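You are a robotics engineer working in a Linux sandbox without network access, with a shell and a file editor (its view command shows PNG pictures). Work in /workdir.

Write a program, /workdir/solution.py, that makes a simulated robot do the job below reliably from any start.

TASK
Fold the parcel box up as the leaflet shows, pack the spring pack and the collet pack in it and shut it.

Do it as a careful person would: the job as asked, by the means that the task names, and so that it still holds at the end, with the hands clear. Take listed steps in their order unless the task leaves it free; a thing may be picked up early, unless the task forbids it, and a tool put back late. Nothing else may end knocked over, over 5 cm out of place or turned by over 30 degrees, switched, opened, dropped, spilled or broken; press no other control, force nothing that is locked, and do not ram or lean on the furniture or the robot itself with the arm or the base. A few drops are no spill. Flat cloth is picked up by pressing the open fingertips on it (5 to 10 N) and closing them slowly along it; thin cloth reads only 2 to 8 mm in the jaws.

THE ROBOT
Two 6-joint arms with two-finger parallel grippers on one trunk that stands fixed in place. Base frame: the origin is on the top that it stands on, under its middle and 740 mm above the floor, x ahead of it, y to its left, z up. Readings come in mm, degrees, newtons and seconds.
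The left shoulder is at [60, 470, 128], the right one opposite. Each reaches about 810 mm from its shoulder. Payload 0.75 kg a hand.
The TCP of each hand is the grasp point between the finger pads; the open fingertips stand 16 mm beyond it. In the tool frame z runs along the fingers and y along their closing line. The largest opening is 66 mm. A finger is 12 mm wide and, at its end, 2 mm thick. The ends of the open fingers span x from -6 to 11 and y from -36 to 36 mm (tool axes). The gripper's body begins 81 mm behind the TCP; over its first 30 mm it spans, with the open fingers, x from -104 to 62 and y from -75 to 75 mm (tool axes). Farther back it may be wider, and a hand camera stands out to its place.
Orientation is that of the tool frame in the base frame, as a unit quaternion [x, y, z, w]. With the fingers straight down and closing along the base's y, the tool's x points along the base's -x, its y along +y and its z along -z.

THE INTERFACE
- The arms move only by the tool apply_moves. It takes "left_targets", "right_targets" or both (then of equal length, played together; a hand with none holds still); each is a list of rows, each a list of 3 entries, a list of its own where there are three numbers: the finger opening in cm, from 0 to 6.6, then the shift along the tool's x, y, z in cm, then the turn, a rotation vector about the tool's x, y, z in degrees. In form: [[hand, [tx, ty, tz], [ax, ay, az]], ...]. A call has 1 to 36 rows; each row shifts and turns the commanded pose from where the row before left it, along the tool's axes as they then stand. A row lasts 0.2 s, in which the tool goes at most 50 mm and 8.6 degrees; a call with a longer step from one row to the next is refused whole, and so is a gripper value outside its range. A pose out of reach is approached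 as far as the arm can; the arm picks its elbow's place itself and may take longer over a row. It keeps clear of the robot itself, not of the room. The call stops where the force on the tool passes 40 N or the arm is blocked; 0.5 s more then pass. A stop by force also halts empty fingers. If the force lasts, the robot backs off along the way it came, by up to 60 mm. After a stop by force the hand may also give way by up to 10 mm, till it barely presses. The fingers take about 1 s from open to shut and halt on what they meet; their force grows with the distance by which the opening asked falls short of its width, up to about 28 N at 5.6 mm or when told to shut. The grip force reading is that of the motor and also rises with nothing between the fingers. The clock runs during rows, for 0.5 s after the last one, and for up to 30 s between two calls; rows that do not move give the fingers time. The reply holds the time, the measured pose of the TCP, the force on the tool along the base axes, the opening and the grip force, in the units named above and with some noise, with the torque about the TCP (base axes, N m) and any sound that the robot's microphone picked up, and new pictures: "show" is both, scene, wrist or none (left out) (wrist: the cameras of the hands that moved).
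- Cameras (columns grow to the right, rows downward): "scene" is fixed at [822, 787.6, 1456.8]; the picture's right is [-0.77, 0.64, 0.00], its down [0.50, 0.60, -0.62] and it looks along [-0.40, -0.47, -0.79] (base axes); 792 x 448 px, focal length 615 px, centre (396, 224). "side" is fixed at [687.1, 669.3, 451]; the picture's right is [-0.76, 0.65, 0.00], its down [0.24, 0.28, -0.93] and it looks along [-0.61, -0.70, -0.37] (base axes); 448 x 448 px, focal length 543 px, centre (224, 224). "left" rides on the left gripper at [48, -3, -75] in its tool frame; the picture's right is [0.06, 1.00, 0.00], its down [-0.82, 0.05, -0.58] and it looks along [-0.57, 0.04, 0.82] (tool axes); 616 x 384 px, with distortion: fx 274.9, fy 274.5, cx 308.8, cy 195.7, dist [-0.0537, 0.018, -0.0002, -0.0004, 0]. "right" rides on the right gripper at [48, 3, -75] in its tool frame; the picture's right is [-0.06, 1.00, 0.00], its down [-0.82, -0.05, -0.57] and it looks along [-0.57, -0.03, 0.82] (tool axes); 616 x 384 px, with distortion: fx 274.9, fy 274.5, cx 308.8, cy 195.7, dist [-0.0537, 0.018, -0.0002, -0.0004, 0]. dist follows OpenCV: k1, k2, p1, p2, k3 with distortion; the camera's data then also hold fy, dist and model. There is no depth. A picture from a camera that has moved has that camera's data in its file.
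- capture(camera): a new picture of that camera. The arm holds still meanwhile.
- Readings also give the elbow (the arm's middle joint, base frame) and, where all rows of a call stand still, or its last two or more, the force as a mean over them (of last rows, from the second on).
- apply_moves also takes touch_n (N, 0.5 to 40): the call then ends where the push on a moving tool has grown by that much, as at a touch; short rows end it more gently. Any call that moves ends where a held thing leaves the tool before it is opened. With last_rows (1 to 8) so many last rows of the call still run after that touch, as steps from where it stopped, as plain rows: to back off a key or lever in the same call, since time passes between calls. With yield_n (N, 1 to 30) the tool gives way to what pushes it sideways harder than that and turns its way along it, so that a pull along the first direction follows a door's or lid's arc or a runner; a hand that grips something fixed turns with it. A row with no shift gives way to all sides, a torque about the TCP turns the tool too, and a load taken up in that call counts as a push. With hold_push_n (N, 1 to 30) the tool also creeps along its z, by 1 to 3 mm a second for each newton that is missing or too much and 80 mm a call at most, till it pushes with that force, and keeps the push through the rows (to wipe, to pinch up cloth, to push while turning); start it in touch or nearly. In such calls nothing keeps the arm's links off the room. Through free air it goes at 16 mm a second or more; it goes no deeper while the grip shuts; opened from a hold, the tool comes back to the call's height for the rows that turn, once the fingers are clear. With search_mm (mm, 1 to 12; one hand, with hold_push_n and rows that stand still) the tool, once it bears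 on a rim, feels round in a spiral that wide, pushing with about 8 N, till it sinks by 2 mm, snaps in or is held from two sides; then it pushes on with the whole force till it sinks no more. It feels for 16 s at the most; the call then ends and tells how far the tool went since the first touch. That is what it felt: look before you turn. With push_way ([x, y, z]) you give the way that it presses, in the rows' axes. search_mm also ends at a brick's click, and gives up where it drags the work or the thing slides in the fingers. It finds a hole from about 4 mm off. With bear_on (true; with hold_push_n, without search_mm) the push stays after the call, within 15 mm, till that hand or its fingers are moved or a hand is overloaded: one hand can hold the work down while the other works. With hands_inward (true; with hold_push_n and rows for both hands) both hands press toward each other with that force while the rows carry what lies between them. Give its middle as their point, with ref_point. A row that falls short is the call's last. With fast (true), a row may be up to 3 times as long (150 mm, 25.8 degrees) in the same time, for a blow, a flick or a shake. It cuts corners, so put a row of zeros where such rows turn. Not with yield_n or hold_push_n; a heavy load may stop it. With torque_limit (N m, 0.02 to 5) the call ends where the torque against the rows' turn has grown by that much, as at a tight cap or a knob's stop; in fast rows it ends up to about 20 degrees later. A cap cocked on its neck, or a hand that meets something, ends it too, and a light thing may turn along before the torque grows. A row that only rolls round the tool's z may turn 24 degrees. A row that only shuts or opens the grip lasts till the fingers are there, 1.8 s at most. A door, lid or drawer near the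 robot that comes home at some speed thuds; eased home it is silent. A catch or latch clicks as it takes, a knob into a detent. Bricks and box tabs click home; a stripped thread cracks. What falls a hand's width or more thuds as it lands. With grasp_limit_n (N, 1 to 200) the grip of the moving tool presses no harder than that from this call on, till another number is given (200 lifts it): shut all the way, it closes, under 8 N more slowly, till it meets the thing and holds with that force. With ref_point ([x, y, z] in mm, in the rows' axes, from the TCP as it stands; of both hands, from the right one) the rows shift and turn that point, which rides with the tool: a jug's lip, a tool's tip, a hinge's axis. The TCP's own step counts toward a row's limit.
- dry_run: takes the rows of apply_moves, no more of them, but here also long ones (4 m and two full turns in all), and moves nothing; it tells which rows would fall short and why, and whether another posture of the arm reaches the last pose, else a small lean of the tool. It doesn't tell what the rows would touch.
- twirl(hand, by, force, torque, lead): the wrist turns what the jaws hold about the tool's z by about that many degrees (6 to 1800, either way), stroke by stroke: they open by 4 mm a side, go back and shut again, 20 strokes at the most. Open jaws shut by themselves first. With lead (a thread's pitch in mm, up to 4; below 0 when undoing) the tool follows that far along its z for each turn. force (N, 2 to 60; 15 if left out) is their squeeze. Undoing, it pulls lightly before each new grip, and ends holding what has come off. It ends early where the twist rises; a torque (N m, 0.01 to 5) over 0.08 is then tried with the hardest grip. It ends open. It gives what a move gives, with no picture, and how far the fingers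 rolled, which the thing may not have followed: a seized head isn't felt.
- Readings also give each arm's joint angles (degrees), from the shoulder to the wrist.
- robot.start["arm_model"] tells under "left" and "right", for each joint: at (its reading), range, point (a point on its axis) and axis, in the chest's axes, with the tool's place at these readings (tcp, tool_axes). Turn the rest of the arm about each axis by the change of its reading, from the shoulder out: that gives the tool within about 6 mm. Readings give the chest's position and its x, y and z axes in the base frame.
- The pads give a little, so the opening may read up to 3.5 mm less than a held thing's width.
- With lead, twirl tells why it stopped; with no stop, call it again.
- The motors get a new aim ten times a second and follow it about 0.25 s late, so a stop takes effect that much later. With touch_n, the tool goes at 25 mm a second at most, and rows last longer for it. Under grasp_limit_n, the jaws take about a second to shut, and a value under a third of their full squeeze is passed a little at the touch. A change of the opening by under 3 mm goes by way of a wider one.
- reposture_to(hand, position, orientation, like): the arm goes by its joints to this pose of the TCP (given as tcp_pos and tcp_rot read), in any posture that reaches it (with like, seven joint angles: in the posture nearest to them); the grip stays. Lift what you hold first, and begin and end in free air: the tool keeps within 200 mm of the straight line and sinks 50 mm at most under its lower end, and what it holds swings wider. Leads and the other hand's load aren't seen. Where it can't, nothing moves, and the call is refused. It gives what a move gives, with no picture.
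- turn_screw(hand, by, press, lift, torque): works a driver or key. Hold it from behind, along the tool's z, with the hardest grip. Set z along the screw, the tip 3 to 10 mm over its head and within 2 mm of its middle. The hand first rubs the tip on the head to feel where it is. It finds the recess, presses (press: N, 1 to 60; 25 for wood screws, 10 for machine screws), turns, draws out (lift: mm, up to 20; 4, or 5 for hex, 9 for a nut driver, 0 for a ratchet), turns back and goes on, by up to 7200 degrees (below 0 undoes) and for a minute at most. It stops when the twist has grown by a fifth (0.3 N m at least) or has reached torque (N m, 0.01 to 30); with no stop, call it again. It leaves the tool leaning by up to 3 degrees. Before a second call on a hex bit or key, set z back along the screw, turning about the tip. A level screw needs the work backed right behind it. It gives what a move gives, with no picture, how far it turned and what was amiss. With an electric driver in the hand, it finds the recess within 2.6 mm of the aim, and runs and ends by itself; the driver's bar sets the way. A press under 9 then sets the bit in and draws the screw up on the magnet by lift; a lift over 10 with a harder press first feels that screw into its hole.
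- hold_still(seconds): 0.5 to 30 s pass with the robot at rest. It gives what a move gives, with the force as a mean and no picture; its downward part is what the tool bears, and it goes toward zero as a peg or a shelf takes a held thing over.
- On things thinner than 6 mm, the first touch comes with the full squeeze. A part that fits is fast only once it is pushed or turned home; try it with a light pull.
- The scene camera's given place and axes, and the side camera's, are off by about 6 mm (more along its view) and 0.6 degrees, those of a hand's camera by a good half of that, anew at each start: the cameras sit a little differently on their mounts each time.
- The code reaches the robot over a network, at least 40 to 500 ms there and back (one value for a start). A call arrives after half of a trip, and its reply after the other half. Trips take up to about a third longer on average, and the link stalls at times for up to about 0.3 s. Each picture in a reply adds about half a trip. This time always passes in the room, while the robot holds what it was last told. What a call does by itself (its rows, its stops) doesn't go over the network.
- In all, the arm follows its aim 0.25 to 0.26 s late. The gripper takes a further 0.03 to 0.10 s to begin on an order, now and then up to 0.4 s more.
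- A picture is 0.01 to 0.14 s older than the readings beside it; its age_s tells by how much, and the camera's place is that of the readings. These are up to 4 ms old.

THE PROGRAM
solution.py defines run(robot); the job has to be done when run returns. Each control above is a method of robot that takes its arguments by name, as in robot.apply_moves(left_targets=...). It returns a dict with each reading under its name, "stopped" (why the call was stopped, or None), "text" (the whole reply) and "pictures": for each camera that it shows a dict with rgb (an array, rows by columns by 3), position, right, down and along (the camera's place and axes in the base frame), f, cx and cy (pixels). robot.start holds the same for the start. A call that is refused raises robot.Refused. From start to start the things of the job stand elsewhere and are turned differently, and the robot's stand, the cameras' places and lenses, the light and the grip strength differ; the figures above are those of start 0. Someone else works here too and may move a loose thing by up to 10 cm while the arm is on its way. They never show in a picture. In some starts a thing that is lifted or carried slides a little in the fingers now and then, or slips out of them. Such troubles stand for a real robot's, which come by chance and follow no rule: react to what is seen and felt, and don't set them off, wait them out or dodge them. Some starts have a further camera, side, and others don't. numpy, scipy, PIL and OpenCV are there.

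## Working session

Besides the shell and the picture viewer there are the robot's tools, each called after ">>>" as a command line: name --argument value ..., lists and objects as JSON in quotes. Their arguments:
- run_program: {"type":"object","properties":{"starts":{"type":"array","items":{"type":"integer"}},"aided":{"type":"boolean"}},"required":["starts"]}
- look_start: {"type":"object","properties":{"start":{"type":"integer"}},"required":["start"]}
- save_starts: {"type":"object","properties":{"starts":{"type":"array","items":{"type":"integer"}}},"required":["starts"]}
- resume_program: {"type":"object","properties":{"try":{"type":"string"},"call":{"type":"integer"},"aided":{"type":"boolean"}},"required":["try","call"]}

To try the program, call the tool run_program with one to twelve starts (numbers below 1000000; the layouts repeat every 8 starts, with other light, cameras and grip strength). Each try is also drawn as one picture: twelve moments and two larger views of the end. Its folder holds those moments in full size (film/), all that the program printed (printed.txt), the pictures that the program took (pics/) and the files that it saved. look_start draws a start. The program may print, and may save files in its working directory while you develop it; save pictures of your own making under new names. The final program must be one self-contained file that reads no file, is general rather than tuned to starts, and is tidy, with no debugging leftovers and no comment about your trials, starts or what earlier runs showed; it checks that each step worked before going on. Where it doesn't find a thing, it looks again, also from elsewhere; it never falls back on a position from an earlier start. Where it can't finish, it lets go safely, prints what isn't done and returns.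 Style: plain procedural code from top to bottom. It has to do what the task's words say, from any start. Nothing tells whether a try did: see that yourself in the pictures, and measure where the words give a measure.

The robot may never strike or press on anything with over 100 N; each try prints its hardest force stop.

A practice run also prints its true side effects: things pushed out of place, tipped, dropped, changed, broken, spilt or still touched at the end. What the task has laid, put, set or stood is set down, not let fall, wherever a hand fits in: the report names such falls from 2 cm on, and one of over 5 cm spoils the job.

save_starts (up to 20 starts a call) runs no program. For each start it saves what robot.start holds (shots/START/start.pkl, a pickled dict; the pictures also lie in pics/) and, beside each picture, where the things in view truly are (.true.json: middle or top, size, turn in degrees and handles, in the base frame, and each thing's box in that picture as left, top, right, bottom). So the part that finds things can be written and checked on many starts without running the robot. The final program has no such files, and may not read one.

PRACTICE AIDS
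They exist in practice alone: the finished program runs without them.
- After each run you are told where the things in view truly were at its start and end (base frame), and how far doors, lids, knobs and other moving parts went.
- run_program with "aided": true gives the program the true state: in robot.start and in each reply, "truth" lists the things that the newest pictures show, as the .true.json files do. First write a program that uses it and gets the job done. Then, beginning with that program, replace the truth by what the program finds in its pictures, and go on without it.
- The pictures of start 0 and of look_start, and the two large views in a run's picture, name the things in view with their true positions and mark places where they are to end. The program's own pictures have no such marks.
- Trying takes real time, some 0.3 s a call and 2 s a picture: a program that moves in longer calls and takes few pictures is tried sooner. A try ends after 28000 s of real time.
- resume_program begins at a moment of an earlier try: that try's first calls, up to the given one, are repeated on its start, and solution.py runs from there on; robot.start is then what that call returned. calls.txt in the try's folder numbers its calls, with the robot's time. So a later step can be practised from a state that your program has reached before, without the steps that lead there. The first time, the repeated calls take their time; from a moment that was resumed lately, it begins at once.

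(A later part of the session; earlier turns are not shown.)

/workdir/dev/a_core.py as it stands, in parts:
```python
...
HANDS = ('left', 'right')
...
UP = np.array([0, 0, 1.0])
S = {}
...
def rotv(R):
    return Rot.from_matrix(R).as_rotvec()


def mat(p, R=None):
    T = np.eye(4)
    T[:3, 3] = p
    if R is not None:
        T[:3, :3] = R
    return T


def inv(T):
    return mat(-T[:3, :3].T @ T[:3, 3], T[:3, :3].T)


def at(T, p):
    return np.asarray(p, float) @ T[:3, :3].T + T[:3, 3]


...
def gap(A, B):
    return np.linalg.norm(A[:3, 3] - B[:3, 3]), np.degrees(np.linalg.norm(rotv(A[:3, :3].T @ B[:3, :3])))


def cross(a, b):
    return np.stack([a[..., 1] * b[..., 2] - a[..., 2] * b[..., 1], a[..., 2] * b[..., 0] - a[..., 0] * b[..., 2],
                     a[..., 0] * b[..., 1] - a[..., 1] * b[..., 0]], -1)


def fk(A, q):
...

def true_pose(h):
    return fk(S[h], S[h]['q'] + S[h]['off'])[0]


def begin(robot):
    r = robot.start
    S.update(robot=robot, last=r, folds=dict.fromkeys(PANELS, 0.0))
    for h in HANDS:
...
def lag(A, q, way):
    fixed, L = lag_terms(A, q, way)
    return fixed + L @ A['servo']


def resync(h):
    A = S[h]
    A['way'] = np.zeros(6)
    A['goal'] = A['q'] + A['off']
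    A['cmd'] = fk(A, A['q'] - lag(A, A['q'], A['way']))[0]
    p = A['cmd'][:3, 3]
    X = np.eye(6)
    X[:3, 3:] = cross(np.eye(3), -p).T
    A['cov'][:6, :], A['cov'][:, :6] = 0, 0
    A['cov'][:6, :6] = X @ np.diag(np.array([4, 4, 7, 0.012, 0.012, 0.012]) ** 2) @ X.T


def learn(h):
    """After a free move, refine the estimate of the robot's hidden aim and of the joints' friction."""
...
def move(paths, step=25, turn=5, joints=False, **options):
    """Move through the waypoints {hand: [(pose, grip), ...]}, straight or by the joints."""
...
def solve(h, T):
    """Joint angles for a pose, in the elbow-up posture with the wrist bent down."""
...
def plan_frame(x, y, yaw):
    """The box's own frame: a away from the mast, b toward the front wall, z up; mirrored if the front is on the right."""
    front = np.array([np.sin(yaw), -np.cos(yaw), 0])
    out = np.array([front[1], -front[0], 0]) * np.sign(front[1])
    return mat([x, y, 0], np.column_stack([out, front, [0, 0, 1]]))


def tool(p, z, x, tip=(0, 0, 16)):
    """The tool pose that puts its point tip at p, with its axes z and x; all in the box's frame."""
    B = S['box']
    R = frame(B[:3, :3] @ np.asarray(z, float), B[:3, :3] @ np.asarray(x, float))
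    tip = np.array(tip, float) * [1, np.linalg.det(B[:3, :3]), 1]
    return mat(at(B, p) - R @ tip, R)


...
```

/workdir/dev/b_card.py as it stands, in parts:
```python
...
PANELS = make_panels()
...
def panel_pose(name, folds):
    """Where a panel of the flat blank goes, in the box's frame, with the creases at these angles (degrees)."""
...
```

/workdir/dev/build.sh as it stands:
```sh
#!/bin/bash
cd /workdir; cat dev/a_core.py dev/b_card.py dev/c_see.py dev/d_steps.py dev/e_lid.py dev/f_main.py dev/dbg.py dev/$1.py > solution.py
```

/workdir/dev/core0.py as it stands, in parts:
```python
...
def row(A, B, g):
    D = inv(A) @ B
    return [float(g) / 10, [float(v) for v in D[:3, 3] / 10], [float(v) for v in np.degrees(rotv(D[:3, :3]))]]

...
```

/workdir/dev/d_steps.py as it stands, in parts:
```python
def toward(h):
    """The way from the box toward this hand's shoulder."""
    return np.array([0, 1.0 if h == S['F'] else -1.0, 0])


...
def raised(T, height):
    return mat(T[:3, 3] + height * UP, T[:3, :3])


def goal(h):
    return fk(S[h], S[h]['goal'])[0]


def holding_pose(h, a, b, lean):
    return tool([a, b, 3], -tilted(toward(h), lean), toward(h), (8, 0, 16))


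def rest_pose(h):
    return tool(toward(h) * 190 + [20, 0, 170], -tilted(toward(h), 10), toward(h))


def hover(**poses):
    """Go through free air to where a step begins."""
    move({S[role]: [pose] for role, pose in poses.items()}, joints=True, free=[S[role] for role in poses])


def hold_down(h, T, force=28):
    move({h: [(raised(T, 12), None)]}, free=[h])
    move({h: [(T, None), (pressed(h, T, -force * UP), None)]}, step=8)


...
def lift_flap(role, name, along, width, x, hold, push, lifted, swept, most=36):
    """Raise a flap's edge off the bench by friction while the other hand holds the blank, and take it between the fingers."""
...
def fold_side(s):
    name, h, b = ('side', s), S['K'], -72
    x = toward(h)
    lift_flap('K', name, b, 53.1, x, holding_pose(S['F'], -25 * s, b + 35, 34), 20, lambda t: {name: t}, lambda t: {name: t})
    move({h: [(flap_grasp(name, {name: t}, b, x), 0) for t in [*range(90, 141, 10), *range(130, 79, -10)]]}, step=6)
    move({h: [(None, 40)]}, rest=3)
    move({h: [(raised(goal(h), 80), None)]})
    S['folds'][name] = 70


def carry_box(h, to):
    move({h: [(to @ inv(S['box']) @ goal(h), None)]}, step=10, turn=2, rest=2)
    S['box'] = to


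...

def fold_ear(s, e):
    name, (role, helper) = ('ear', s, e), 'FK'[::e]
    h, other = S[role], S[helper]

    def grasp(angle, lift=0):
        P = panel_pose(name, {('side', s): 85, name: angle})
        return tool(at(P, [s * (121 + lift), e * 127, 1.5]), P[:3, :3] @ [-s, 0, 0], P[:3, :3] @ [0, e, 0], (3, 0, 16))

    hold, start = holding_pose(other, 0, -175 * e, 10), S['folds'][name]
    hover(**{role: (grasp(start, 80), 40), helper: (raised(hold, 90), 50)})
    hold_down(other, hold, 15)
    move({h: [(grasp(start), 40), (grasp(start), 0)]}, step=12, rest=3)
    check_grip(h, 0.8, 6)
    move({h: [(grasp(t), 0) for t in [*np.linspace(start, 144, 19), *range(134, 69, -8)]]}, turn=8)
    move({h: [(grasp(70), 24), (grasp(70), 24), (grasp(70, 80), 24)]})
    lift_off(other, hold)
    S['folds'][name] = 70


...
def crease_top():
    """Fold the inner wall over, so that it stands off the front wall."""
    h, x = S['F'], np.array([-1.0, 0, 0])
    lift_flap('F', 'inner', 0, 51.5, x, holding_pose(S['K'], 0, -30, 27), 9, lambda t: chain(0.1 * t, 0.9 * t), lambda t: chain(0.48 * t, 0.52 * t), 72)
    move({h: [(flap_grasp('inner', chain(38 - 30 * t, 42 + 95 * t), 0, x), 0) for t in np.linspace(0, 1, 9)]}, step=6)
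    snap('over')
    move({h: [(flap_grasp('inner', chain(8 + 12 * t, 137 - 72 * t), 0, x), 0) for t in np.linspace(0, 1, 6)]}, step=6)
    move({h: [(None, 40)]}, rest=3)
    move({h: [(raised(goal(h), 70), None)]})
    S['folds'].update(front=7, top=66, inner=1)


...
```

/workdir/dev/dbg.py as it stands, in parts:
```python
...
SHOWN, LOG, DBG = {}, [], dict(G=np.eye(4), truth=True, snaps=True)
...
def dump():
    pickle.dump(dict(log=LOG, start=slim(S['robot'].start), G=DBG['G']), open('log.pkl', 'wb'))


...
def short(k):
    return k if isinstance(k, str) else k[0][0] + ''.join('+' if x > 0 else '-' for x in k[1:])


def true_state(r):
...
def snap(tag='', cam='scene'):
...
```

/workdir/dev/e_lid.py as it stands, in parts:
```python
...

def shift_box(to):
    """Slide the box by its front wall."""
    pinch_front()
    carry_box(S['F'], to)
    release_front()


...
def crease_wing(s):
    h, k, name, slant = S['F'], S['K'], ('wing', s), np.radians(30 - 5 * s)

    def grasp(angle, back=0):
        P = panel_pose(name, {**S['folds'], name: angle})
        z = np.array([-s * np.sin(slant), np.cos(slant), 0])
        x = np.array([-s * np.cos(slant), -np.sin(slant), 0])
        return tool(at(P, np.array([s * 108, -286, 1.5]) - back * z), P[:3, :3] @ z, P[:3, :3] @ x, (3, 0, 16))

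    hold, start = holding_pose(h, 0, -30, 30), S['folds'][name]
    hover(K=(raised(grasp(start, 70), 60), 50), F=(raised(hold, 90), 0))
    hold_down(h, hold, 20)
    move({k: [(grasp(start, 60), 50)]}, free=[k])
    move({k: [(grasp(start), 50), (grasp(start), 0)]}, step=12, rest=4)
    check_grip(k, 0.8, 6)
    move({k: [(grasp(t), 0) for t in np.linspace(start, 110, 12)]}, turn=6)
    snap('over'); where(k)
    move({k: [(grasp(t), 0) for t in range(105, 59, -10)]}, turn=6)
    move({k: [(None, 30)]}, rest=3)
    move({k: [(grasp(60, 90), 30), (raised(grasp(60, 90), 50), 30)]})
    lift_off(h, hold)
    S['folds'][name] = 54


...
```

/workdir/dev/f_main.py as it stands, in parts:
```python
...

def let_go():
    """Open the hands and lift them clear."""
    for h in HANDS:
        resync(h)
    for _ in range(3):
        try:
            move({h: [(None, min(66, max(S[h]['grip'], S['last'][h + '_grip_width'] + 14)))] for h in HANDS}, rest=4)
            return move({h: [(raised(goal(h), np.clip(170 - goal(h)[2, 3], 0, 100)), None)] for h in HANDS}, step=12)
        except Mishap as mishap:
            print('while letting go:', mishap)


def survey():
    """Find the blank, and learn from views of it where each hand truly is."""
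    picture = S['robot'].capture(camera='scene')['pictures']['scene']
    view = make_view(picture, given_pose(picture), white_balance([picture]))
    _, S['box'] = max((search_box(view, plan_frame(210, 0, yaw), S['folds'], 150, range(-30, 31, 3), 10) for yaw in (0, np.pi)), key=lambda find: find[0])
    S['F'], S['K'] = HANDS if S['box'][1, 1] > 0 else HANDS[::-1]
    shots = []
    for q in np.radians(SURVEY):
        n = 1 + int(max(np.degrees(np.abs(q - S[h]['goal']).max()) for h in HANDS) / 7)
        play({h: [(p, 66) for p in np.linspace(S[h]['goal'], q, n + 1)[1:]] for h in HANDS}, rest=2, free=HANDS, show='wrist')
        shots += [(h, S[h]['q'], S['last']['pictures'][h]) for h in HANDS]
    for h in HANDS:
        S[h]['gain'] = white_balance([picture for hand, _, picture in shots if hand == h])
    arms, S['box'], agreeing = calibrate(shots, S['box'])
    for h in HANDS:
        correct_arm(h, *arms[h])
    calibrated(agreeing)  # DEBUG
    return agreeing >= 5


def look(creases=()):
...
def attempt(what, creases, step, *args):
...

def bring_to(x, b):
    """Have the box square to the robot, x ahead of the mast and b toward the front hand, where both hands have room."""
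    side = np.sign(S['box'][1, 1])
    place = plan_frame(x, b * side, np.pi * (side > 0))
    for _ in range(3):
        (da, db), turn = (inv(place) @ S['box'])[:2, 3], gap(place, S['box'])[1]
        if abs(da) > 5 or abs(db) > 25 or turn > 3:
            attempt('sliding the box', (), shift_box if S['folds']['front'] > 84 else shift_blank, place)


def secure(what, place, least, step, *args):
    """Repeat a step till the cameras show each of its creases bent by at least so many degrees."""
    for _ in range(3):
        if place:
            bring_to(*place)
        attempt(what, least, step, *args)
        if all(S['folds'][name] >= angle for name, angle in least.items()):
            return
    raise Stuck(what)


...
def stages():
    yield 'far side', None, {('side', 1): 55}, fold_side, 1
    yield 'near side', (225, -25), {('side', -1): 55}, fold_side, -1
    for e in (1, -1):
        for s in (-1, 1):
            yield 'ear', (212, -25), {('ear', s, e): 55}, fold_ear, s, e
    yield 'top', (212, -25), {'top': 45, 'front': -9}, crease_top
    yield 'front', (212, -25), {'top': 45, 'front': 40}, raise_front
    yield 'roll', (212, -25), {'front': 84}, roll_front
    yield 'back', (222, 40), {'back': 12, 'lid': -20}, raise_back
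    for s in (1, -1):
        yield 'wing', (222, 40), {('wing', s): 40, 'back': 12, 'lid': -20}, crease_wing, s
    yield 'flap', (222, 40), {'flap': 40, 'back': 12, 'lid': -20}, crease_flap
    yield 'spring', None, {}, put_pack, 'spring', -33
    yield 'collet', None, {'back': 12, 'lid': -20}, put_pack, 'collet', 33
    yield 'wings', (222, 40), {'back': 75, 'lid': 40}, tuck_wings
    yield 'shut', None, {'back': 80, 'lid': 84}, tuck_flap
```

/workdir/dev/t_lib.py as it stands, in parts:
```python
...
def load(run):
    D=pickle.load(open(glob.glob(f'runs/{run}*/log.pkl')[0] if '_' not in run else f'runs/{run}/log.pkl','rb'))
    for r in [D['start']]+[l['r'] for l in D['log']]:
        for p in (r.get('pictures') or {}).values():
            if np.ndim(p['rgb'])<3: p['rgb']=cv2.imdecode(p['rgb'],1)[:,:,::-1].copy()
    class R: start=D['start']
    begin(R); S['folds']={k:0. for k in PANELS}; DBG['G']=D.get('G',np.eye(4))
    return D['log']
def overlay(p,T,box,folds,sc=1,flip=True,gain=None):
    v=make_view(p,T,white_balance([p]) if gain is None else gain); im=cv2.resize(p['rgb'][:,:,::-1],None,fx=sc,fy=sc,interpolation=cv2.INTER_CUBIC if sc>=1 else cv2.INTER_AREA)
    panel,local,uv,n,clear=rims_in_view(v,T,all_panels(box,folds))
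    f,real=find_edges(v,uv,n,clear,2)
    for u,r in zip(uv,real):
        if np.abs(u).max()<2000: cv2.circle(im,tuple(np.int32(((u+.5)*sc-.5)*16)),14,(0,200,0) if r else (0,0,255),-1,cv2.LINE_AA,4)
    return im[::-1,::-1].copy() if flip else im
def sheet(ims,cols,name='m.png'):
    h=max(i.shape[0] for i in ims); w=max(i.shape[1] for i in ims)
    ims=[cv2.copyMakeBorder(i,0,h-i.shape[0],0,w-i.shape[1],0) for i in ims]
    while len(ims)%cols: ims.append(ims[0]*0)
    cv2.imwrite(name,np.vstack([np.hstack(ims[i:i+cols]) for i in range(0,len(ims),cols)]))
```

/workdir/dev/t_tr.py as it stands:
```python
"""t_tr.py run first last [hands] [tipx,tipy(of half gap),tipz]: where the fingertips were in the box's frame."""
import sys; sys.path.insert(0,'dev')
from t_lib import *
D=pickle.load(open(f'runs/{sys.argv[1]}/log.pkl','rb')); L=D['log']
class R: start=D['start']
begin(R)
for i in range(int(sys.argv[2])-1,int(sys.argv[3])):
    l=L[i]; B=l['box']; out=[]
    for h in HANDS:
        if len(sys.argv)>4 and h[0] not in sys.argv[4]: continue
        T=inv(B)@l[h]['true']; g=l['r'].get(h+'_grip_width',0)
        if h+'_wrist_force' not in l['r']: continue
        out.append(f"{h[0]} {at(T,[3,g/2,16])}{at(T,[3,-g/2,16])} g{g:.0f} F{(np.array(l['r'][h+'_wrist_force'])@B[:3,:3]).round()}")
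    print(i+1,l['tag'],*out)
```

View /workdir/m.png

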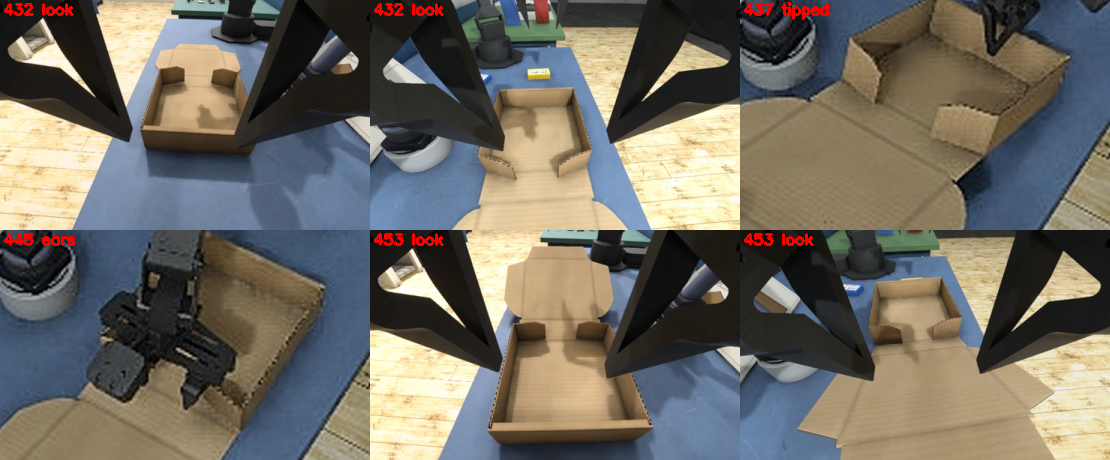

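```bash
cd /workdir; python3 - <<'E'
import sys,glob; sys.path.insert(0,'dev')
import pickle,numpy as np
np.set_printoptions(precision=1,suppress=True,linewidth=200)
L=pickle.load(open('runs/036_start17/log.pkl','rb'))['log']
off=np.array([-0.8,-0.1,-0.1,3.4,1.2,0.])
for i in list(range(420,476)):
    l=L[i]; h='right'
    if 'right_joint angles' in l['r']: print(i+1,l['tag'],np.degrees(l[h]['goal']),np.degrees(l[h]['q']-l[h]['goal'])+off, [x for x in l['r']['text'].split('\n') if ':' not in x[:22]][:1])
E
sed -n 433,440p runs/036_start17/calls.txt
```

```text
421  [ 62.9  10.5 133.6  59.4  18.7 -84.9] [ 0.2 -2.7 -1.   1.2 -0.3 -0.4] ["left joints allow a turn about the tool's z of: [250.0, -90.0]"]
422  [ 62.9  10.5 133.6  59.4  18.7 -84.9] [ 0.2 -2.7 -1.   1.3 -0.3 -0.5] ["left joints allow a turn about the tool's z of: [250.0, -90.0]"]
423  [ 62.9  -4.5 126.   31.1  32.4 -52.8] [-0.  -3.2 -0.8  1.3 -0.4 -0.7] ["right joints allow a turn about the tool's z of: [230.0, -120.0]"]
424  [ 54.6 -16.5 116.4   6.2  72.6 -39.9] [-1.1 -3.2 -0.5  1.6 -0.5 -0.5] ["left joints allow a turn about the tool's z of: [150.0, -190.0]"]
425 look [ 54.6 -16.5 116.4   6.2  72.6 -39.9] [-1.1 -3.3 -0.6  1.4 -0.5 -0.5] ["left joints allow a turn about the tool's z of: [150.0, -190.0]"]
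426  [ 54.6 -16.5 116.4   6.2  72.6 -39.9] [-1.2 -3.4 -0.8  1.4 -0.3 -0.5] ["left joints allow a turn about the tool's z of: [250.0, -90.0]"]
427  [ 54.6 -16.5 116.4   6.2  72.6 -39.9] [-1.1 -3.4 -0.9  1.4 -0.2 -0.4] ["left joints allow a turn about the tool's z of: [250.0, -90.0]"]
428  [ 54.6 -16.5 116.4   6.2  72.6 -39.9] [-1.1 -3.6 -0.9  1.4 -0.4 -0.4] ["left joints allow a turn about the tool's z of: [240.0, -110.0]"]
429  [ 54.6 -16.5 116.4   6.2  72.6 -39.9] [-1.1 -3.6 -0.9  1.4 -0.3 -0.4] ["left joints allow a turn about the tool's z of: [240.0, -110.0]"]
430  [ 54.6 -16.5 116.4   6.2  72.6 -39.9] [-1.1 -3.6 -1.   1.4 -0.3 -0.4] ["left joints allow a turn about the tool's z of: [240.0, -110.0]"]
431  [ 57.6  -3.1 102.6   5.4  72.3 -33.7] [-0.7 -3.2 -0.8  1.  -0.6 -0.2] ["left joints allow a turn about the tool's z of: [130.0, -210.0]"]
432 look [ 57.6  -3.1 102.6   5.4  72.3 -33.7] [-0.7 -3.1 -1.1  1.  -0.6 -0.2] ["left joints allow a turn about the tool's z of: [130.0, -210.0]"]
433  [ 57.6  -3.1 102.6   5.4  72.3 -33.7] [-0.7 -3.  -1.2  1.1 -0.6 -0.2] ["left joints allow a turn about the tool's z of: [240.0, -100.0]"]
434  [ 57.6  -3.1 102.6   5.4  72.3 -33.7] [-0.7 -3.  -1.3  1.1 -0.6 -0.2] ["left joints allow a turn about the tool's z of: [240.0, -100.0]"]
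435  [ -9.7 -35.5 138.8  61.2  92.3 -16.3] [-3.6 -0.9  0.6  3.2  3.1 -2.2] ["right joints allow a turn about the tool's z of: [190.0, -150.0]"]
436  [ -9.7 -35.5 138.8  61.2  92.3 -16.3] [-3.6 -0.9  0.7  3.2  3.2 -2.2] ["left joints allow a turn about the tool's z of: [190.0, -160.0]"]
438  [  6.7 -34.2 142.9  65.5  75.9 -14. ] [-2.2 -1.5  0.3  3.3  2.  -1.1] ["right joints allow a turn about the tool's z of: [190.0, -160.0]"]
439  [ -9.9   0.9 159.2  70.3  65.9 -68.5] [ 0.6 -0.6 -0.   4.   2.4 -1.5] ["left joints allow a turn about the tool's z of: [240.0, -100.0]"]
440  [ -9.9   0.9 159.2  70.3  65.9 -68.5] [ 1.4 -0.4  0.2  4.6  2.5 -1.7] ["left joints allow a turn about the tool's z of: [240.0, -100.0]"]
441  [ -9.9   0.9 159.2  70.3  65.9 -68.5] [ 1.3 -0.3  0.3  4.7  2.5 -1.8] ["left joints allow a turn about the tool's z of: [240.0, -100.0]"]
442  [ -9.9   0.9 159.2  70.3  65.9 -68.5] [ 1.4 -0.3  0.4  4.7  2.5 -1.8] ["left joints allow a turn about the tool's z of: [160.0, -180.0]"]
443  [ -9.9   0.9 159.2  70.3  65.9 -68.5] [ 1.5 -0.3  0.4  4.7  2.5 -1.7] ["left joints allow a turn about the tool's z of: [160.0, -190.0]"]
444  [ -9.9   0.9 159.2  70.3  65.9 -68.5] [ 1.4 -0.2  0.5  4.8  2.5 -1.9] ["left joints allow a turn about the tool's z of: [150.0, -190.0]"]
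446  [ -9.9   0.9 159.2  70.3  65.9 -68.5] [ 1.3 -0.2  0.5  4.7  2.6 -1.9] ["left joints allow a turn about the tool's z of: [80.0, -260.0]"]
447  [ -9.9   0.9 159.2  70.3  65.9 -68.5] [ 1.3 -0.2  0.5  4.7  2.6 -1.9] ["left joints allow a turn about the tool's z of: [80.0, -270.0]"]
448  [ 70.5  34.2  30.9  -0.7 116.7  70.2] [ -5.3 -27.5  41.    4.4 -23.7  -4.7] ["right joints allow a turn about the tool's z of: [100.0, -240.0]"]
449  [ 70.5  34.2  30.9  -0.7 116.7  70.2] [-1.  -4.   5.2  0.1 -2.6 -1. ] ["right joints allow a turn about the tool's z of: [100.0, -240.0]"]
450  [ 69.5  30.2  36.2  -0.6 114.2  69.1] [-0.1 -0.4  0.7  0.2 -0.4 -0.1] ["left joints allow a turn about the tool's z of: [80.0, -270.0]"]
451  [ 69.5  30.2  36.2  -0.6 114.2  69.1] [-0.2 -0.4  0.3  0.1  0.4 -0. ] ["left joints allow a turn about the tool's z of: [120.0, -230.0]"]
452  [ 57.5  -3.6 103.2   5.4  72.2 -33.8] [ 0.1 -0.2  0.2 -0.1  0.2  0.1] ["left joints allow a turn about the tool's z of: [130.0, -210.0]"]
453 look [ 57.5  -3.6 103.2   5.4  72.2 -33.8] [ 0.1 -0.2  0.2 -0.1  0.1  0.1] ["left joints allow a turn about the tool's z of: [130.0, -210.0]"]
454  [ 57.5  -3.6 103.2   5.4  72.2 -33.8] [ 0.  -0.4  0.4 -0.1  0.   0.1] ["left joints allow a turn about the tool's z of: [240.0, -110.0]"]
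455  [ 57.5  -3.6 103.2   5.4  72.2 -33.8] [ 0.  -0.4  0.4 -0.1  0.1  0.1] ["left joints allow a turn about the tool's z of: [240.0, -110.0]"]
456  [ 57.5  -3.6 103.2   5.4  72.2 -33.8] [ 0.  -0.5  0.5 -0.1 -0.   0.1] ["left joints allow a turn about the tool's z of: [240.0, -100.0]"]
457  [ 57.5  -3.6 103.2   5.4  72.2 -33.8] [ 0.  -0.5  0.5 -0.1 -0.   0.1] ["left joints allow a turn about the tool's z of: [240.0, -100.0]"]
458  [ 57.5  -3.6 103.2   5.4  72.2 -33.8] [ 0.  -0.5  0.5 -0.1  0.   0.1] ["left joints allow a turn about the tool's z of: [240.0, -100.0]"]
459  [ 57.6  -3.1 102.6   5.4  72.3 -33.7] [-0.3 -0.1  0.   0.1 -0.3 -0.3] ["left joints allow a turn about the tool's z of: [130.0, -210.0]"]
460 look [ 57.6  -3.1 102.6   5.4  72.3 -33.7] [-0.3 -0.1  0.1  0.1 -0.4 -0.3] ["left joints allow a turn about the tool's z of: [130.0, -210.0]"]
461  [  2.1  15.9 103.9  56.7  98.8 -26.5] [-0.1  0.1  0.  -0.5  0.1  0.1] ["left joints allow a turn about the tool's z of: [140.0, -200.0]"]
462  [  2.1  15.9 103.9  56.7  98.8 -26.5] [-0.2  0.2  0.1 -0.4  0.2  0. ] ["left joints allow a turn about the tool's z of: [130.0, -220.0]"]
463  [  2.1  15.9 103.9  56.7  98.8 -26.5] [-0.2  0.3 -0.  -0.4  0.3  0.1] ["left joints allow a turn about the tool's z of: [130.0, -220.0]"]
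464  [  3.2  22.2 108.5  56.5  92.  -35.2] [ 0.1  0.1 -0.4 -0.2  0.1  0.3] ["right joints allow a turn about the tool's z of: [210.0, -140.0]"]
465  [ 10.9  22.6 114.1  61.9  84.2 -37.5] [-0.2  0.  -0.  -0.1  0.  -0.2] ["right joints allow a turn about the tool's z of: [210.0, -130.0]"]
466  [  28.4  -11.4  136.7   53.7   38.4 -116.2] [-0.4  0.1  0.   0.4  0.3  0. ] ["right joints allow a turn about the tool's z of: [290.0, -50.0]"]
468  [ 20.9   2.9 121.   49.   62.6 -77. ] [-0.1 -0.  -0.2 -0.1  0.2  0.1] ["right joints allow a turn about the tool's z of: [250.0, -90.0]"]
469  [ 20.9   2.9 121.   49.   62.6 -77. ] [-0.1  0.2 -0.5 -0.2  0.7  0.1] ["right joints allow a turn about the tool's z of: [250.0, -90.0]"]
470  [  9.4  -3.3 105.4  43.   87.4 -64.1] [-0.4 -0.1  0.  -0.   0.2 -0.4] ["right joints allow a turn about the tool's z of: [240.0, -110.0]"]
471  [  9.4  -3.3 105.4  43.   87.4 -64.1] [-0.3 -0.2 -0.1 -0.1  0.2 -0.3] ["left joints allow a turn about the tool's z of: [140.0, -200.0]"]
472  [ 57.2  -2.7 102.2   5.5  72.5 -34.8] [-0.3  0.2 -0.1  0.1 -0.1 -0.5] ["left joints allow a turn about the tool's z of: [130.0, -210.0]"]
473 look [ 57.2  -2.7 102.2   5.5  72.5 -34.8] [-0.2  0.2 -0.2  0.1 -0.1 -0.5] ["left joints allow a turn about the tool's z of: [130.0, -210.0]"]
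474  [163.6 -39.2 161.1 -61.2  95.5  22.2] [0.3 0.2 0.  0.4 0.5 0.4] ["left joints allow a turn about the tool's z of: [140.0, -200.0]"]
475  [163.6 -39.2 161.1 -61.2  95.5  22.2] [ 0.6 -0.3  0.3  0.2  0.5  0.5] ["left joints allow a turn about the tool's z of: [130.0, -210.0]"]
476  [163.6 -39.2 161.1 -61.2  95.5  22.2] [ 0.6 -0.2  0.3  0.2  0.6  0.5] ["left joints allow a turn about the tool's z of: [130.0, -220.0]"]
433 983.2 s apply_moves
434 988.0 s apply_moves
435 991.6 s apply_moves
436 996.6 s apply_moves
437 1000.4 s apply_moves
438 1000.5 s capture
439 1004.0 s apply_moves
440 1009.8 s apply_moves
```

```bash
cd /workdir
cat > dev/t_ov.py <<'E'
"""t_ov.py run entry[,entry] [truth|fit] [scale]: overlay of the model on the wrist pictures of a look."""
import sys; sys.path.insert(0,'dev')
from t_lib import *
L=load(sys.argv[1]); ims=[]
for n in sys.argv[2].split(','):
    l=L[int(n)-1]; S['box']=l['box']; B,f,_=true_state(l['r']); folds={**l['folds'],**f}
    print(n,{short(k):round(v) for k,v in folds.items()})
    for h in HANDS:
        if h in l['r']['pictures']:
            sc=float(sys.argv[3]) if len(sys.argv)>3 else 2
            im=overlay(l['r']['pictures'][h],l[h]['cam'],B if B is not None else l['box'],folds,sc,gain=l[h]['gain'])
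            ims.append(im[:,int(130*sc):int(490*sc)])
sheet(ims,2)
E
python3 dev/t_ov.py 036_start17 473 2
```

```text
473 {'base': 0, 'front': 90, 'top': 86, 'inner': 93, 'back': 22, 'lid': 3, 'flap': 1, 's+': 89, 'w+': 55, 'e++': 90, 'e+-': 81, 's-': 89, 'w-': 1, 'e-+': 90, 'e--': 81}
```

View /workdir/m.png

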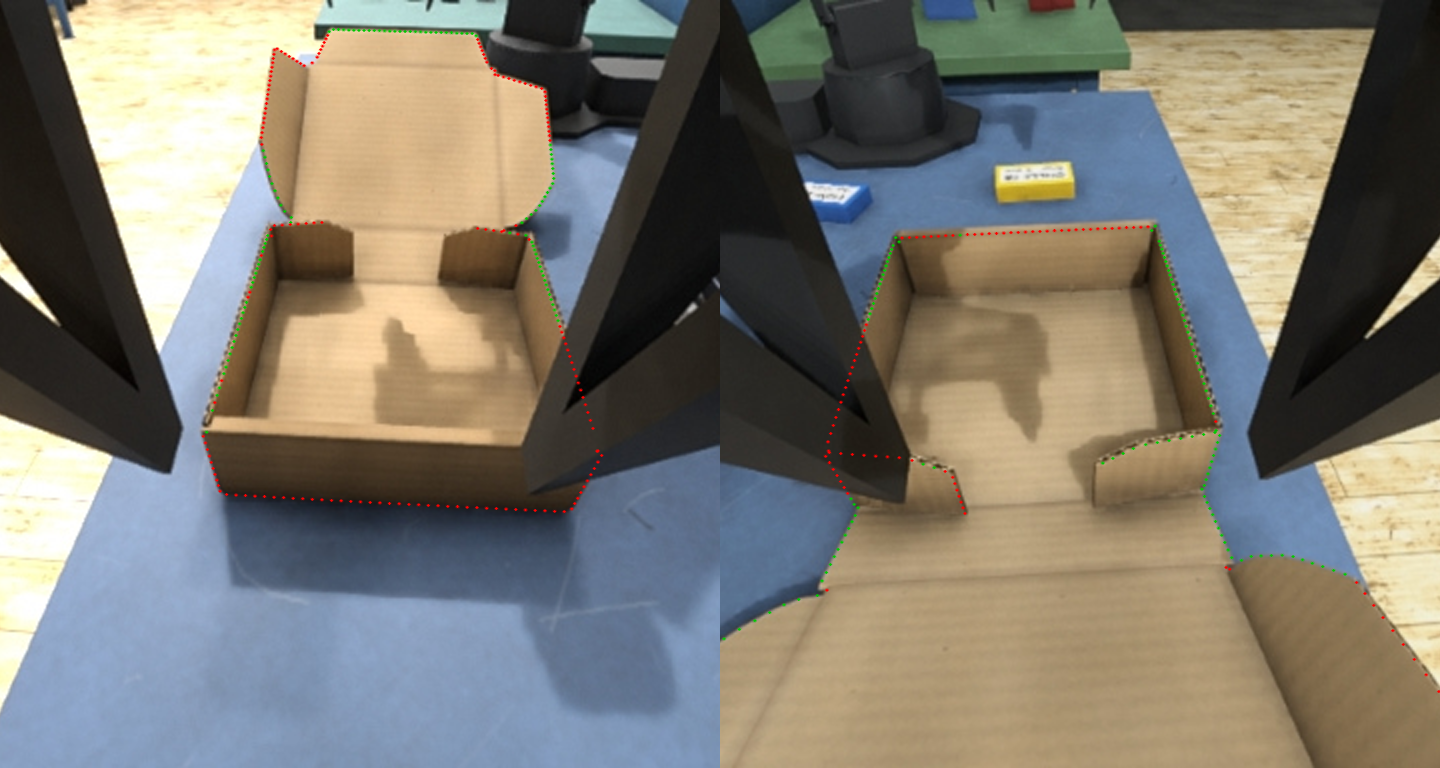

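```bash
cd /workdir; cp -r dev keep/dev_036; python3 - <<'E'
import re
def sub(f,a,b,n=1):
    s=open(f).read(); assert s.count(a)>=1,(f,a); open(f,'w').write(s.replace(a,b) if n==0 else s.replace(a,b,n))
A='dev/a_core.py'
sub(A,"""    A['cmd'] = fk(A, A['q'] - lag(A, A['q'], A['way']))[0]
    p = A['cmd'][:3, 3]
    X = np.eye(6)
    X[:3, 3:] = cross(np.eye(3), -p).T
""","""    A['cmd'] = fk(A, A['q'] - lag(A, A['q'], A['way']))[0]
    doubt(h)


def doubt(h):
    \"\"\"Take the robot's hidden aim for this hand to be only roughly known.\"\"\"
    A, X = S[h], np.eye(6)
    X[:3, 3:] = cross(np.eye(3), -A['cmd'][:3, 3]).T
""")
sub(A,"""def true_pose(h):
    return fk(S[h], S[h]['q'] + S[h]['off'])[0]
""","""def true_pose(h):
    return fk(S[h], S[h]['q'] + S[h]['off'])[0]


def goal(h):
    return fk(S[h], S[h]['goal'])[0]
""")
D='dev/d_steps.py'
sub(D,"""def goal(h):
    return fk(S[h], S[h]['goal'])[0]


""","")
sub(D,"""    move({S[role]: [pose] for role, pose in poses.items()}, joints=True, free=[S[role] for role in poses])
""","""    hands = [S[role] for role in poses]
    move({S[role]: [pose] for role, pose in poses.items()}, joints=True, rest=2)
    for h in hands:
        if gap(true_pose(h), goal(h))[0] > 6:
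            print('ASTRAY', h, gap(true_pose(h), goal(h)))  # DEBUG
            doubt(h)
        learn(h)
""")
sub(D,"""    lift_flap('K', name, b, 53.1, x, holding_pose(S['F'], -25 * s, b + 35, 34), 20,""","""    hold = holding_pose(S['F'], max(-25 * s, 165 - S['box'][0, 3]), b + 35, 34)
    lift_flap('K', name, b, 53.1, x, hold, 20,""")
s=open(D).read()
i=s.index('def carry_box'); j=s.index('def fold_ear')
s=s[:i]+'''def carry_box(hands, to):
    move({h: [(to @ inv(S['box']) @ goal(h), None)] for h in hands}, step=10, turn=2, rest=2)
    S['box'] = to


def slide_blank(to):
    """Slide the blank along the bench with both hands pressed on it."""
    def holds():
        return {S['F']: holding_pose(S['F'], 0, 20, 12), S['K']: holding_pose(S['K'], 0, -225, 12)}

    hover(**{role: (raised(holds()[S[role]], 90), 40) for role in 'FK'})
    move({h: [(raised(T, 12), 40)] for h, T in holds().items()}, free=HANDS)
    move({h: [(T, 40), (pressed(h, T, -9 * UP), 40)] for h, T in holds().items()}, step=8)
    carry_box(HANDS, to)
    snap('slid')
    move({h: [(raised(T, 5), 40)] for h, T in holds().items()}, step=4)
    move({h: [(raised(T, 90), 40)] for h, T in holds().items()})


'''+s[j:]
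open(D,'w').write(s)
sub(D,"""    def grasp(angle, lift=0):
        P = panel_pose(name, {('side', s): 85, name: angle})
        return tool(at(P, [s * (121 + lift), e * 127, 1.5]),""","""    def grasp(angle, lift=0, out=0):
        P = panel_pose(name, {('side', s): 85, name: angle})
        return tool(at(P, [s * (121 + lift), e * 127, 1.5 - out]),""")
sub(D,"""    hover(**{role: (grasp(start, 80), 40), helper: (raised(hold, 90), 50)})
    hold_down(other, hold, 15)
    move({h: [(grasp(start), 40), (grasp(start), 0)]}, step=12, rest=3)""","""    hover(**{role: (grasp(start, 80, 5), 48), helper: (raised(hold, 90), 50)})
    hold_down(other, hold, 15)
    move({h: [(grasp(start, 0, 5), 48), (grasp(start), 0)]}, step=12, rest=5)""")
sub(D,"holding_pose(S['K'], 0, -30, 27), 9,","holding_pose(S['K'], 0, -30, 27), 14,")
E_='dev/e_lid.py'
sub(E_,"def shift_box(to):","def slide_box(to):")
sub(E_,"carry_box(S['F'], to)","carry_box([S['F']], to)")
F='dev/f_main.py'
s=open(F).read()
i=s.index('def let_go'); j=s.index('def survey')
s=s[:i]+'''def let_go():
    """Take the load off the hands, open them and draw them clear."""
    def ease(h):
        return true_pose(h), S[h]['grip']

    def release(h):
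        width = S['last'][h + '_grip_width']
        return None, min(66, width + 14) if S[h]['grip'] < width - 0.8 else S[h]['grip']

    def back_off(h):
        return goal(h) @ mat([0, 0, -35]), None

    def rise(h):
        return raised(goal(h), np.clip(170 - goal(h)[2, 3], 0, 100)), None

    for aim in (ease, release, back_off, rise):
        for h in HANDS:
            try:
                move({h: [aim(h)]}, step=10, rest=3)
            except Mishap as mishap:
                print(f'while letting go: {mishap}')


'''+s[j:]
i=s.index('def bring_to'); j=s.index('def secure')
s=s[:i]+'''def bring_to(nearest, farthest, b):
    """Have the box square to the robot, so far ahead of the mast and b toward the front hand, where both hands have room."""
    side, latched = np.sign(S['box'][1, 1]), S['folds']['inner'] > 60
    for _ in range(3):
        x = S['box'][0, 3]
        place = plan_frame(np.clip(x, nearest + 5, farthest - 5), b * side, np.pi * (side > 0))
        if nearest <= x <= farthest and abs(S['box'][1, 3] - b * side) < 12 and gap(place, S['box'])[1] < 3:
            return
        attempt('sliding the box', (), slide_box if latched else slide_blank, place)


'''+s[j:]
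s=s.replace("yield 'far side', None,","yield 'far side', (160, 197, -25),").replace("(225, -25)","(220, 230, -25)").replace("(212, -25)","(206, 218, -25)").replace("(222, 40)","(216, 228, 55)").replace("{'front': 84}","{'front': 75}")
open(F,'w').write(s)
E
cat > dev/exp11.py <<'E'


def probe_play(tracks, rest=1, free=(), **options):
    import traceback
    name = [f'{f.name}:{f.lineno}' for f in traceback.extract_stack() if f.name in DBG['steps']][-1]
    for h, track in tracks.items():
        A = S[h]
        q0, way = DBG['real'][h], [q for q, _ in track]
        lead = list(np.linspace(q0, A['goal'], 9)[1:])
        way = [way[i] for i in np.unique(np.linspace(0, len(way) - 1, 26).round().astype(int))]
        cmd, rows = DBG['cmd'][h], []
        for q in lead + way:
            aim = fk(A, q - A['off'])[0]
            D, cmd = inv(cmd) @ aim, aim
            rows.append([track[-1][1] / 10, (D[:3, 3] / 10).tolist(), np.degrees(rotv(D[:3, :3])).tolist()])
        try:
            text = S['robot'].dry_run(**{h + '_targets': rows})['text']
        except S['robot'].Refused as e:
            text = 'short refused ' + str(e)
        DBG['texts'].append((DBG['place'], name, h, len(way), text))
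        A['goal'], A['grip'] = track[-1]
        A['q'] = A['goal'] - A['off']


def run(robot):
    global play, check_grip, learn, pressed
    begin(robot)
    survey()
    look()
    bring_to(220, 230, -25)
    bring_to(180, 190, 10)
    hover(**{role: (tool(toward(S[role]) * 330 + [130, 0, 260], -UP, toward(S[role])), 66) for role in 'FK'})
    dump()
    DBG.update(mock=True, texts=[], real={h: S[h]['goal'] for h in HANDS}, cmd={h: S[h]['cmd'] for h in HANDS})
    DBG['steps'] = 'fold_side fold_ear crease_top raise_front roll_front raise_back crease_wing crease_flap tuck_wings tuck_flap'.split()
    play, check_grip, learn, pressed = probe_play, lambda *a: None, lambda h: None, lambda h, T, *a: T
    side = np.sign(S['box'][1, 1])
    for dx, db in ((0, 0), (-12, -15), (-24, -30)):
        S['folds'] = dict.fromkeys(PANELS, 0.0)
        for what, place, least, step, *args in stages():
            if place or what == 'shut':
                place = place or (216, 228, 55)
                DBG['place'] = what, args, dx, db
                S['box'] = plan_frame((place[0] + 5 if what == 'far side' else (place[0] + place[1]) / 2) + dx, (place[2] + db) * side, np.pi * (side > 0))
                for h in HANDS:
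                    S[h]['goal'] = solve(h, rest_pose(h))
                try:
                    step(*args)
                except Mishap as e:
                    print(DBG['place'], e)
    pickle.dump(DBG['texts'], open('texts.pkl', 'wb'))
E
dev/build.sh exp10; python3 dev/mock.py 7 | cut -c1-150 | grep -v "^[0-9]* \(roll\|tuck\)" | head -70; dev/build.sh exp11
```

```text
-- far side
9 lift_flap:672 l.big-r.rail=6 l.rail-r.rail=10
10 lift_flap:673 l.rail-r.rail=10
11 lift_flap:674 l.rail-r.rail=9
12 lift_flap:674 l.rail-r.rail=11
13 lift_flap:675 l.rail-r.rail=9
14 lift_flap:676 l.rail-r.rail=10
15 lift_flap:677 l.rail-r.rail=10
16 lift_flap:679 l.rail-leaflet=15
17 lift_flap:680 l.rail-leaflet=19 l.rail-r.big=4
18 lift_flap:684 l.rail-r.big=8
19 lift_flap:686 l.rail-r.rail=9
-- near side
31 lift_flap:672 l.rail-r.rail=10
32 lift_flap:673 l.rail-r.rail=10
33 lift_flap:674 l.rail-r.rail=11
35 lift_flap:675 l.rail-r.rail=10 l.rail-mast=17
36 lift_flap:676 l.rail-r.rail=9 l.rail-mast=19
37 lift_flap:677 l.rail-r.rail=9 l.rail-mast=20 l.big-mast=20
38 lift_flap:679 l.big-mast=17 l.rail-mast=12
39 lift_flap:680 l.rail-mast=13
41 lift_flap:686 l.rail-r.rail=10
-- ear
57 fold_ear:732 r.big-mast=22
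58 fold_ear:733 r.big-mast=16
-- ear
-- ear
-- ear
80 fold_ear:730 l.rail-leaflet=12
81 fold_ear:732 l.rail-leaflet=16 l.big-leaflet=17
82 fold_ear:733 l.big-leaflet=18
-- top
96 crease_top:746 r.j5=3
97 crease_top:748 r.j5=3
-- front
-- roll
120 push_side:792 l.rail-leaflet=18
-- back
back: the left hand cannot reach its place
    in raise_back:896 move:266
182 raise_back:896 l.j5=0
back: the left hand cannot reach its place
    in raise_back:898 move:266
183 let_go:1091 l.j5=0
185 let_go:1091 l.j5=0
while letting go: the left hand cannot reach its place
188 let_go:1091 l.j5=0
189 let_go:1091 l.fing-r.big=1
190 go_to_rest:1070 l.j5=3 l.fing-r.big=1 l.rail-r.big=11
204 raise_back:896 l.j5=0
back: the left hand cannot reach its place
    in raise_back:898 move:266
205 let_go:1091 l.j5=0
207 let_go:1091 l.j5=0
while letting go: the left hand cannot reach its place
210 let_go:1091 l.j5=0
211 let_go:1091 l.fing-r.big=1
212 go_to_rest:1070 l.j5=3 l.fing-r.big=1 l.rail-r.big=11
STUCK back
calls 212 time 581
```

```bash
cd /workdir; python3 - <<'E'
s=open('dev/f_main.py').read()
s=s.replace("""    yield 'back', (216, 228, 55), {'back': 12, 'lid': -20}, raise_back
    for s in (1, -1):
        yield 'wing', (216, 228, 55),""","""    yield 'back', (216, 228, 30), {'back': 12, 'lid': -20}, raise_back
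    for s in (1, -1):
        yield 'wing', (216, 228, 55),""")
open('dev/f_main.py','w').write(s)
s=open('dev/d_steps.py').read()
s=s.replace("165 - S['box'][0, 3]","155 - S['box'][0, 3]")
open('dev/d_steps.py','w').write(s)
s=open('dev/e_lid.py').read()
s=s.replace("[s * 108, -286, 1.5]","[s * 108, -292, 1.5]").replace("raised(grasp(start, 70), 60)","raised(grasp(start, 45), 70)").replace("[(grasp(start, 60), 50)]","[(grasp(start, 42), 50)]").replace("[(grasp(60, 90), 30), (raised(grasp(60, 90), 50), 30)]","[(grasp(60, 45), 30), (raised(grasp(60, 45), 70), 30)]")
open('dev/e_lid.py','w').write(s)
E
dev/build.sh exp10; python3 dev/mock.py 7 | cut -c1-150 | sed -n '/-- back/,$p' | head -50; dev/build.sh exp11
```

```text
-- back
-- wing
173 crease_wing:916 l.big-leaflet=11
178 crease_wing:921 l.big-leaflet=16
-- wing
-- flap
-- spring
-- collet
214 put_pack:978 r.rail-base=0
215 put_pack:979 r.rail-base=0
216 put_pack:982 r.rail-base=0
-- wings
222 tuck_wings:1017 l.fing-flap=-0
224 tuck_wings:1019 l.rail-leaflet=19
228 tuck_wings:1023 r.big-mast=14
229 tuck_wings:1024 r.big-mast=17
-- shut
240 tuck_flap:1057 r.rail-lid=7 r.rail-flap=7 r.cam-flap=7
241 tuck_flap:1059 r.rail-lid=7 r.rail-flap=7 r.cam-flap=7
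calls 242 time 672
```

>>> run_program --starts '[23]' --aided true

```text
start 23: the program ran to its end; ended at 207 s after 569 calls; force stops 0; side effects: none; picture: runs/037_start23/film.png
truly, at the start (base frame, mm): parcel box middle [158.0, 7.0, 2.0], turned -3.0 degrees; spring pack middle [270.0, -292.0, 9.0], turned -15.0 degrees; parcel box inside top [158.0, 8.0, 3.0], turned -3.0 degrees; collet pack middle [34.0, -340.0, 9.0], turned 22.0 degrees; parcel box lid flap middle [174.0, 361.0, 2.0], turned to 0.0 degrees (shut 90.0, open 0.0); parcel box right lid wing middle [276.0, 246.0, 2.0], turned to 0.0 degrees (shut 90.0, open 0.0); parcel box right front ear middle [270.0, -121.0, 2.0], turned to -0.0 degrees (shut 90.0, open 0.0); parcel box inner wall middle [150.0, -176.0, 2.0], turned to -0.0 degrees (shut 90.0, open 0.0); parcel box lid middle [168.0, 248.0, 2.0], turned to 0.0 degrees (shut 90.0, open 0.0); parcel box wall top middle [151.0, -146.0, 2.0], turned to -0.0 degrees (shut 90.0, open 0.0); leaflet middle [475.0, -22.0, 133.0], turned -86.0 degrees; parcel box front wall middle [152.0, -117.0, 2.0], turned to -0.0 degrees (shut 90.0, open 0.0); parcel box right back ear middle [281.0, 124.0, 2.0], turned to 0.0 degrees (shut 90.0, open 0.0)
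truly, at the end (base frame, mm): parcel box middle [192.0, -11.0, 2.0], turned 0.0 degrees; spring pack middle [270.0, -292.0, 9.0], turned -15.0 degrees; parcel box inside top [192.0, -9.0, 3.0], turned 0.0 degrees; collet pack middle [34.0, -340.0, 9.0], turned 22.0 degrees; parcel box right lid wing middle [299.0, 234.0, 2.0], turned to 0.2 degrees (shut 90.0, open 0.0); parcel box lid flap middle [191.0, 344.0, 2.0], turned to 0.3 degrees (shut 90.0, open 0.0); parcel box lid middle [191.0, 230.0, 2.0], turned to 0.0 degrees (shut 90.0, open 0.0); parcel box inner wall middle [193.0, -194.0, 2.0], turned to -0.0 degrees (shut 90.0, open 0.0); parcel box right back ear middle [310.0, 112.0, 2.0], turned to 0.1 degrees (shut 90.0, open 0.0); parcel box right front ear middle [310.0, -133.0, 2.0], turned to 0.0 degrees (shut 90.0, open 0.0); parcel box wall top middle [192.0, -164.0, 2.0], turned to -0.0 degrees (shut 90.0, open 0.0); parcel box front wall middle [192.0, -134.0, 2.0], turned to 0.0 degrees (shut 90.0, open 0.0); parcel box back wall middle [192.0, 112.0, 2.0], turned to -0.0 degrees (shut 90.0, open 0.0); parcel box left lid wing middle [83.0, 234.0, 2.0], turned to 0.1 degrees (shut 90.0, open 0.0); leaflet middle [475.0, -22.0, 133.0], turned -86.0 degrees; parcel box left front ear middle [74.0, -134.0, 2.0], turned to 0.0 degrees (shut 90.0, open 0.0)
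truly, parts that move: parcel box lid flap turns from 90 (shut) to 0 (open) degrees: 0 at the start, 0 to 0.3 on the way, 0.3 at the end; parcel box right lid wing turns from 90 (shut) to 0 (open) degrees: 0 at the start, 0 to 0.2 on the way, 0.2 at the end; parcel box right front ear turns from 90 (shut) to 0 (open) degrees: -0 at the start, -0 to -0 on the way, 0 at the end; parcel box inner wall turns from 90 (shut) to 0 (open) degrees: -0 at the start, -0 to -0 on the way, -0 at the end; parcel box lid turns from 90 (shut) to 0 (open) degrees: 0 at the start, 0 to 0 on the way, 0 at the end; parcel box wall top turns from 90 (shut) to 0 (open) degrees: -0 at the start, -0 to -0 on the way, -0 at the end; parcel box front wall turns from 90 (shut) to 0 (open) degrees: -0 at the start, -0 to -0 on the way, 0 at the end; parcel box right back ear turns from 90 (shut) to 0 (open) degrees: 0 at the start, 0 to 0.1 on the way, 0.1 at the end
calibrated 7 [154.6   9.4] [ 0.7 -0.4  0.4 -2.1  0.3  1.5] [-0.8  0.4 -0.2  2.8  1.2  3.9]
[10] t=47 look [154.7   9.6] err[ 0.1 -0.3 -0. ] moved[-0.1  0.1  0.1] |
  [15] slid [-18.5   2.2   2.6] 
[19] t=63 look [207.9  23.1] err[ 0.4 -0.2 -0.1] moved[-17.4   2.1   2.7] |
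  [24] slid [-9.5  1.2  2. ] 
[28] t=78 look [217.   23.9] err[ 0.1 -0.6  0.2] moved[-8.1  1.7  1.8] |
  [33] slid [-6.5  0.8  1.5] 
[37] t=93 look [219.2  25.5] err[-0.  -0.2 -0.1] moved[-5.8 -0.3  1.5] |
  [42] slid [ 9.7 -5.8  0. ] 
[46] t=109 look [193.8  -4.4] err[-0.1 -0.3  0.1] moved[ 8.9 -5.3  0. ] |
  [51] slid [ 4.5 -2.  -0.3] 
[55] t=124 look [188.8  -8.1] err[-0.1 -0.3 -0.1] moved[ 3.9 -1.6  0. ] |
('back', [], -12, -15) the right hand cannot reach its place
('wing', [1], -12, -15) the left hand cannot reach its place
('wing', [-1], -12, -15) the left hand cannot reach its place
('wings', [], -12, -15) the left hand cannot reach its place
('shut', [], -12, -15) the right hand cannot reach its place
('top', [], -24, -30) the right hand cannot reach its place
('back', [], -24, -30) the right hand cannot reach its place
('wing', [1], -24, -30) the left hand cannot reach its place
('wing', [-1], -24, -30) the left hand cannot reach its place
('wings', [], -24, -30) the left hand cannot reach its place
('shut', [], -24, -30) the right hand cannot reach its place
```

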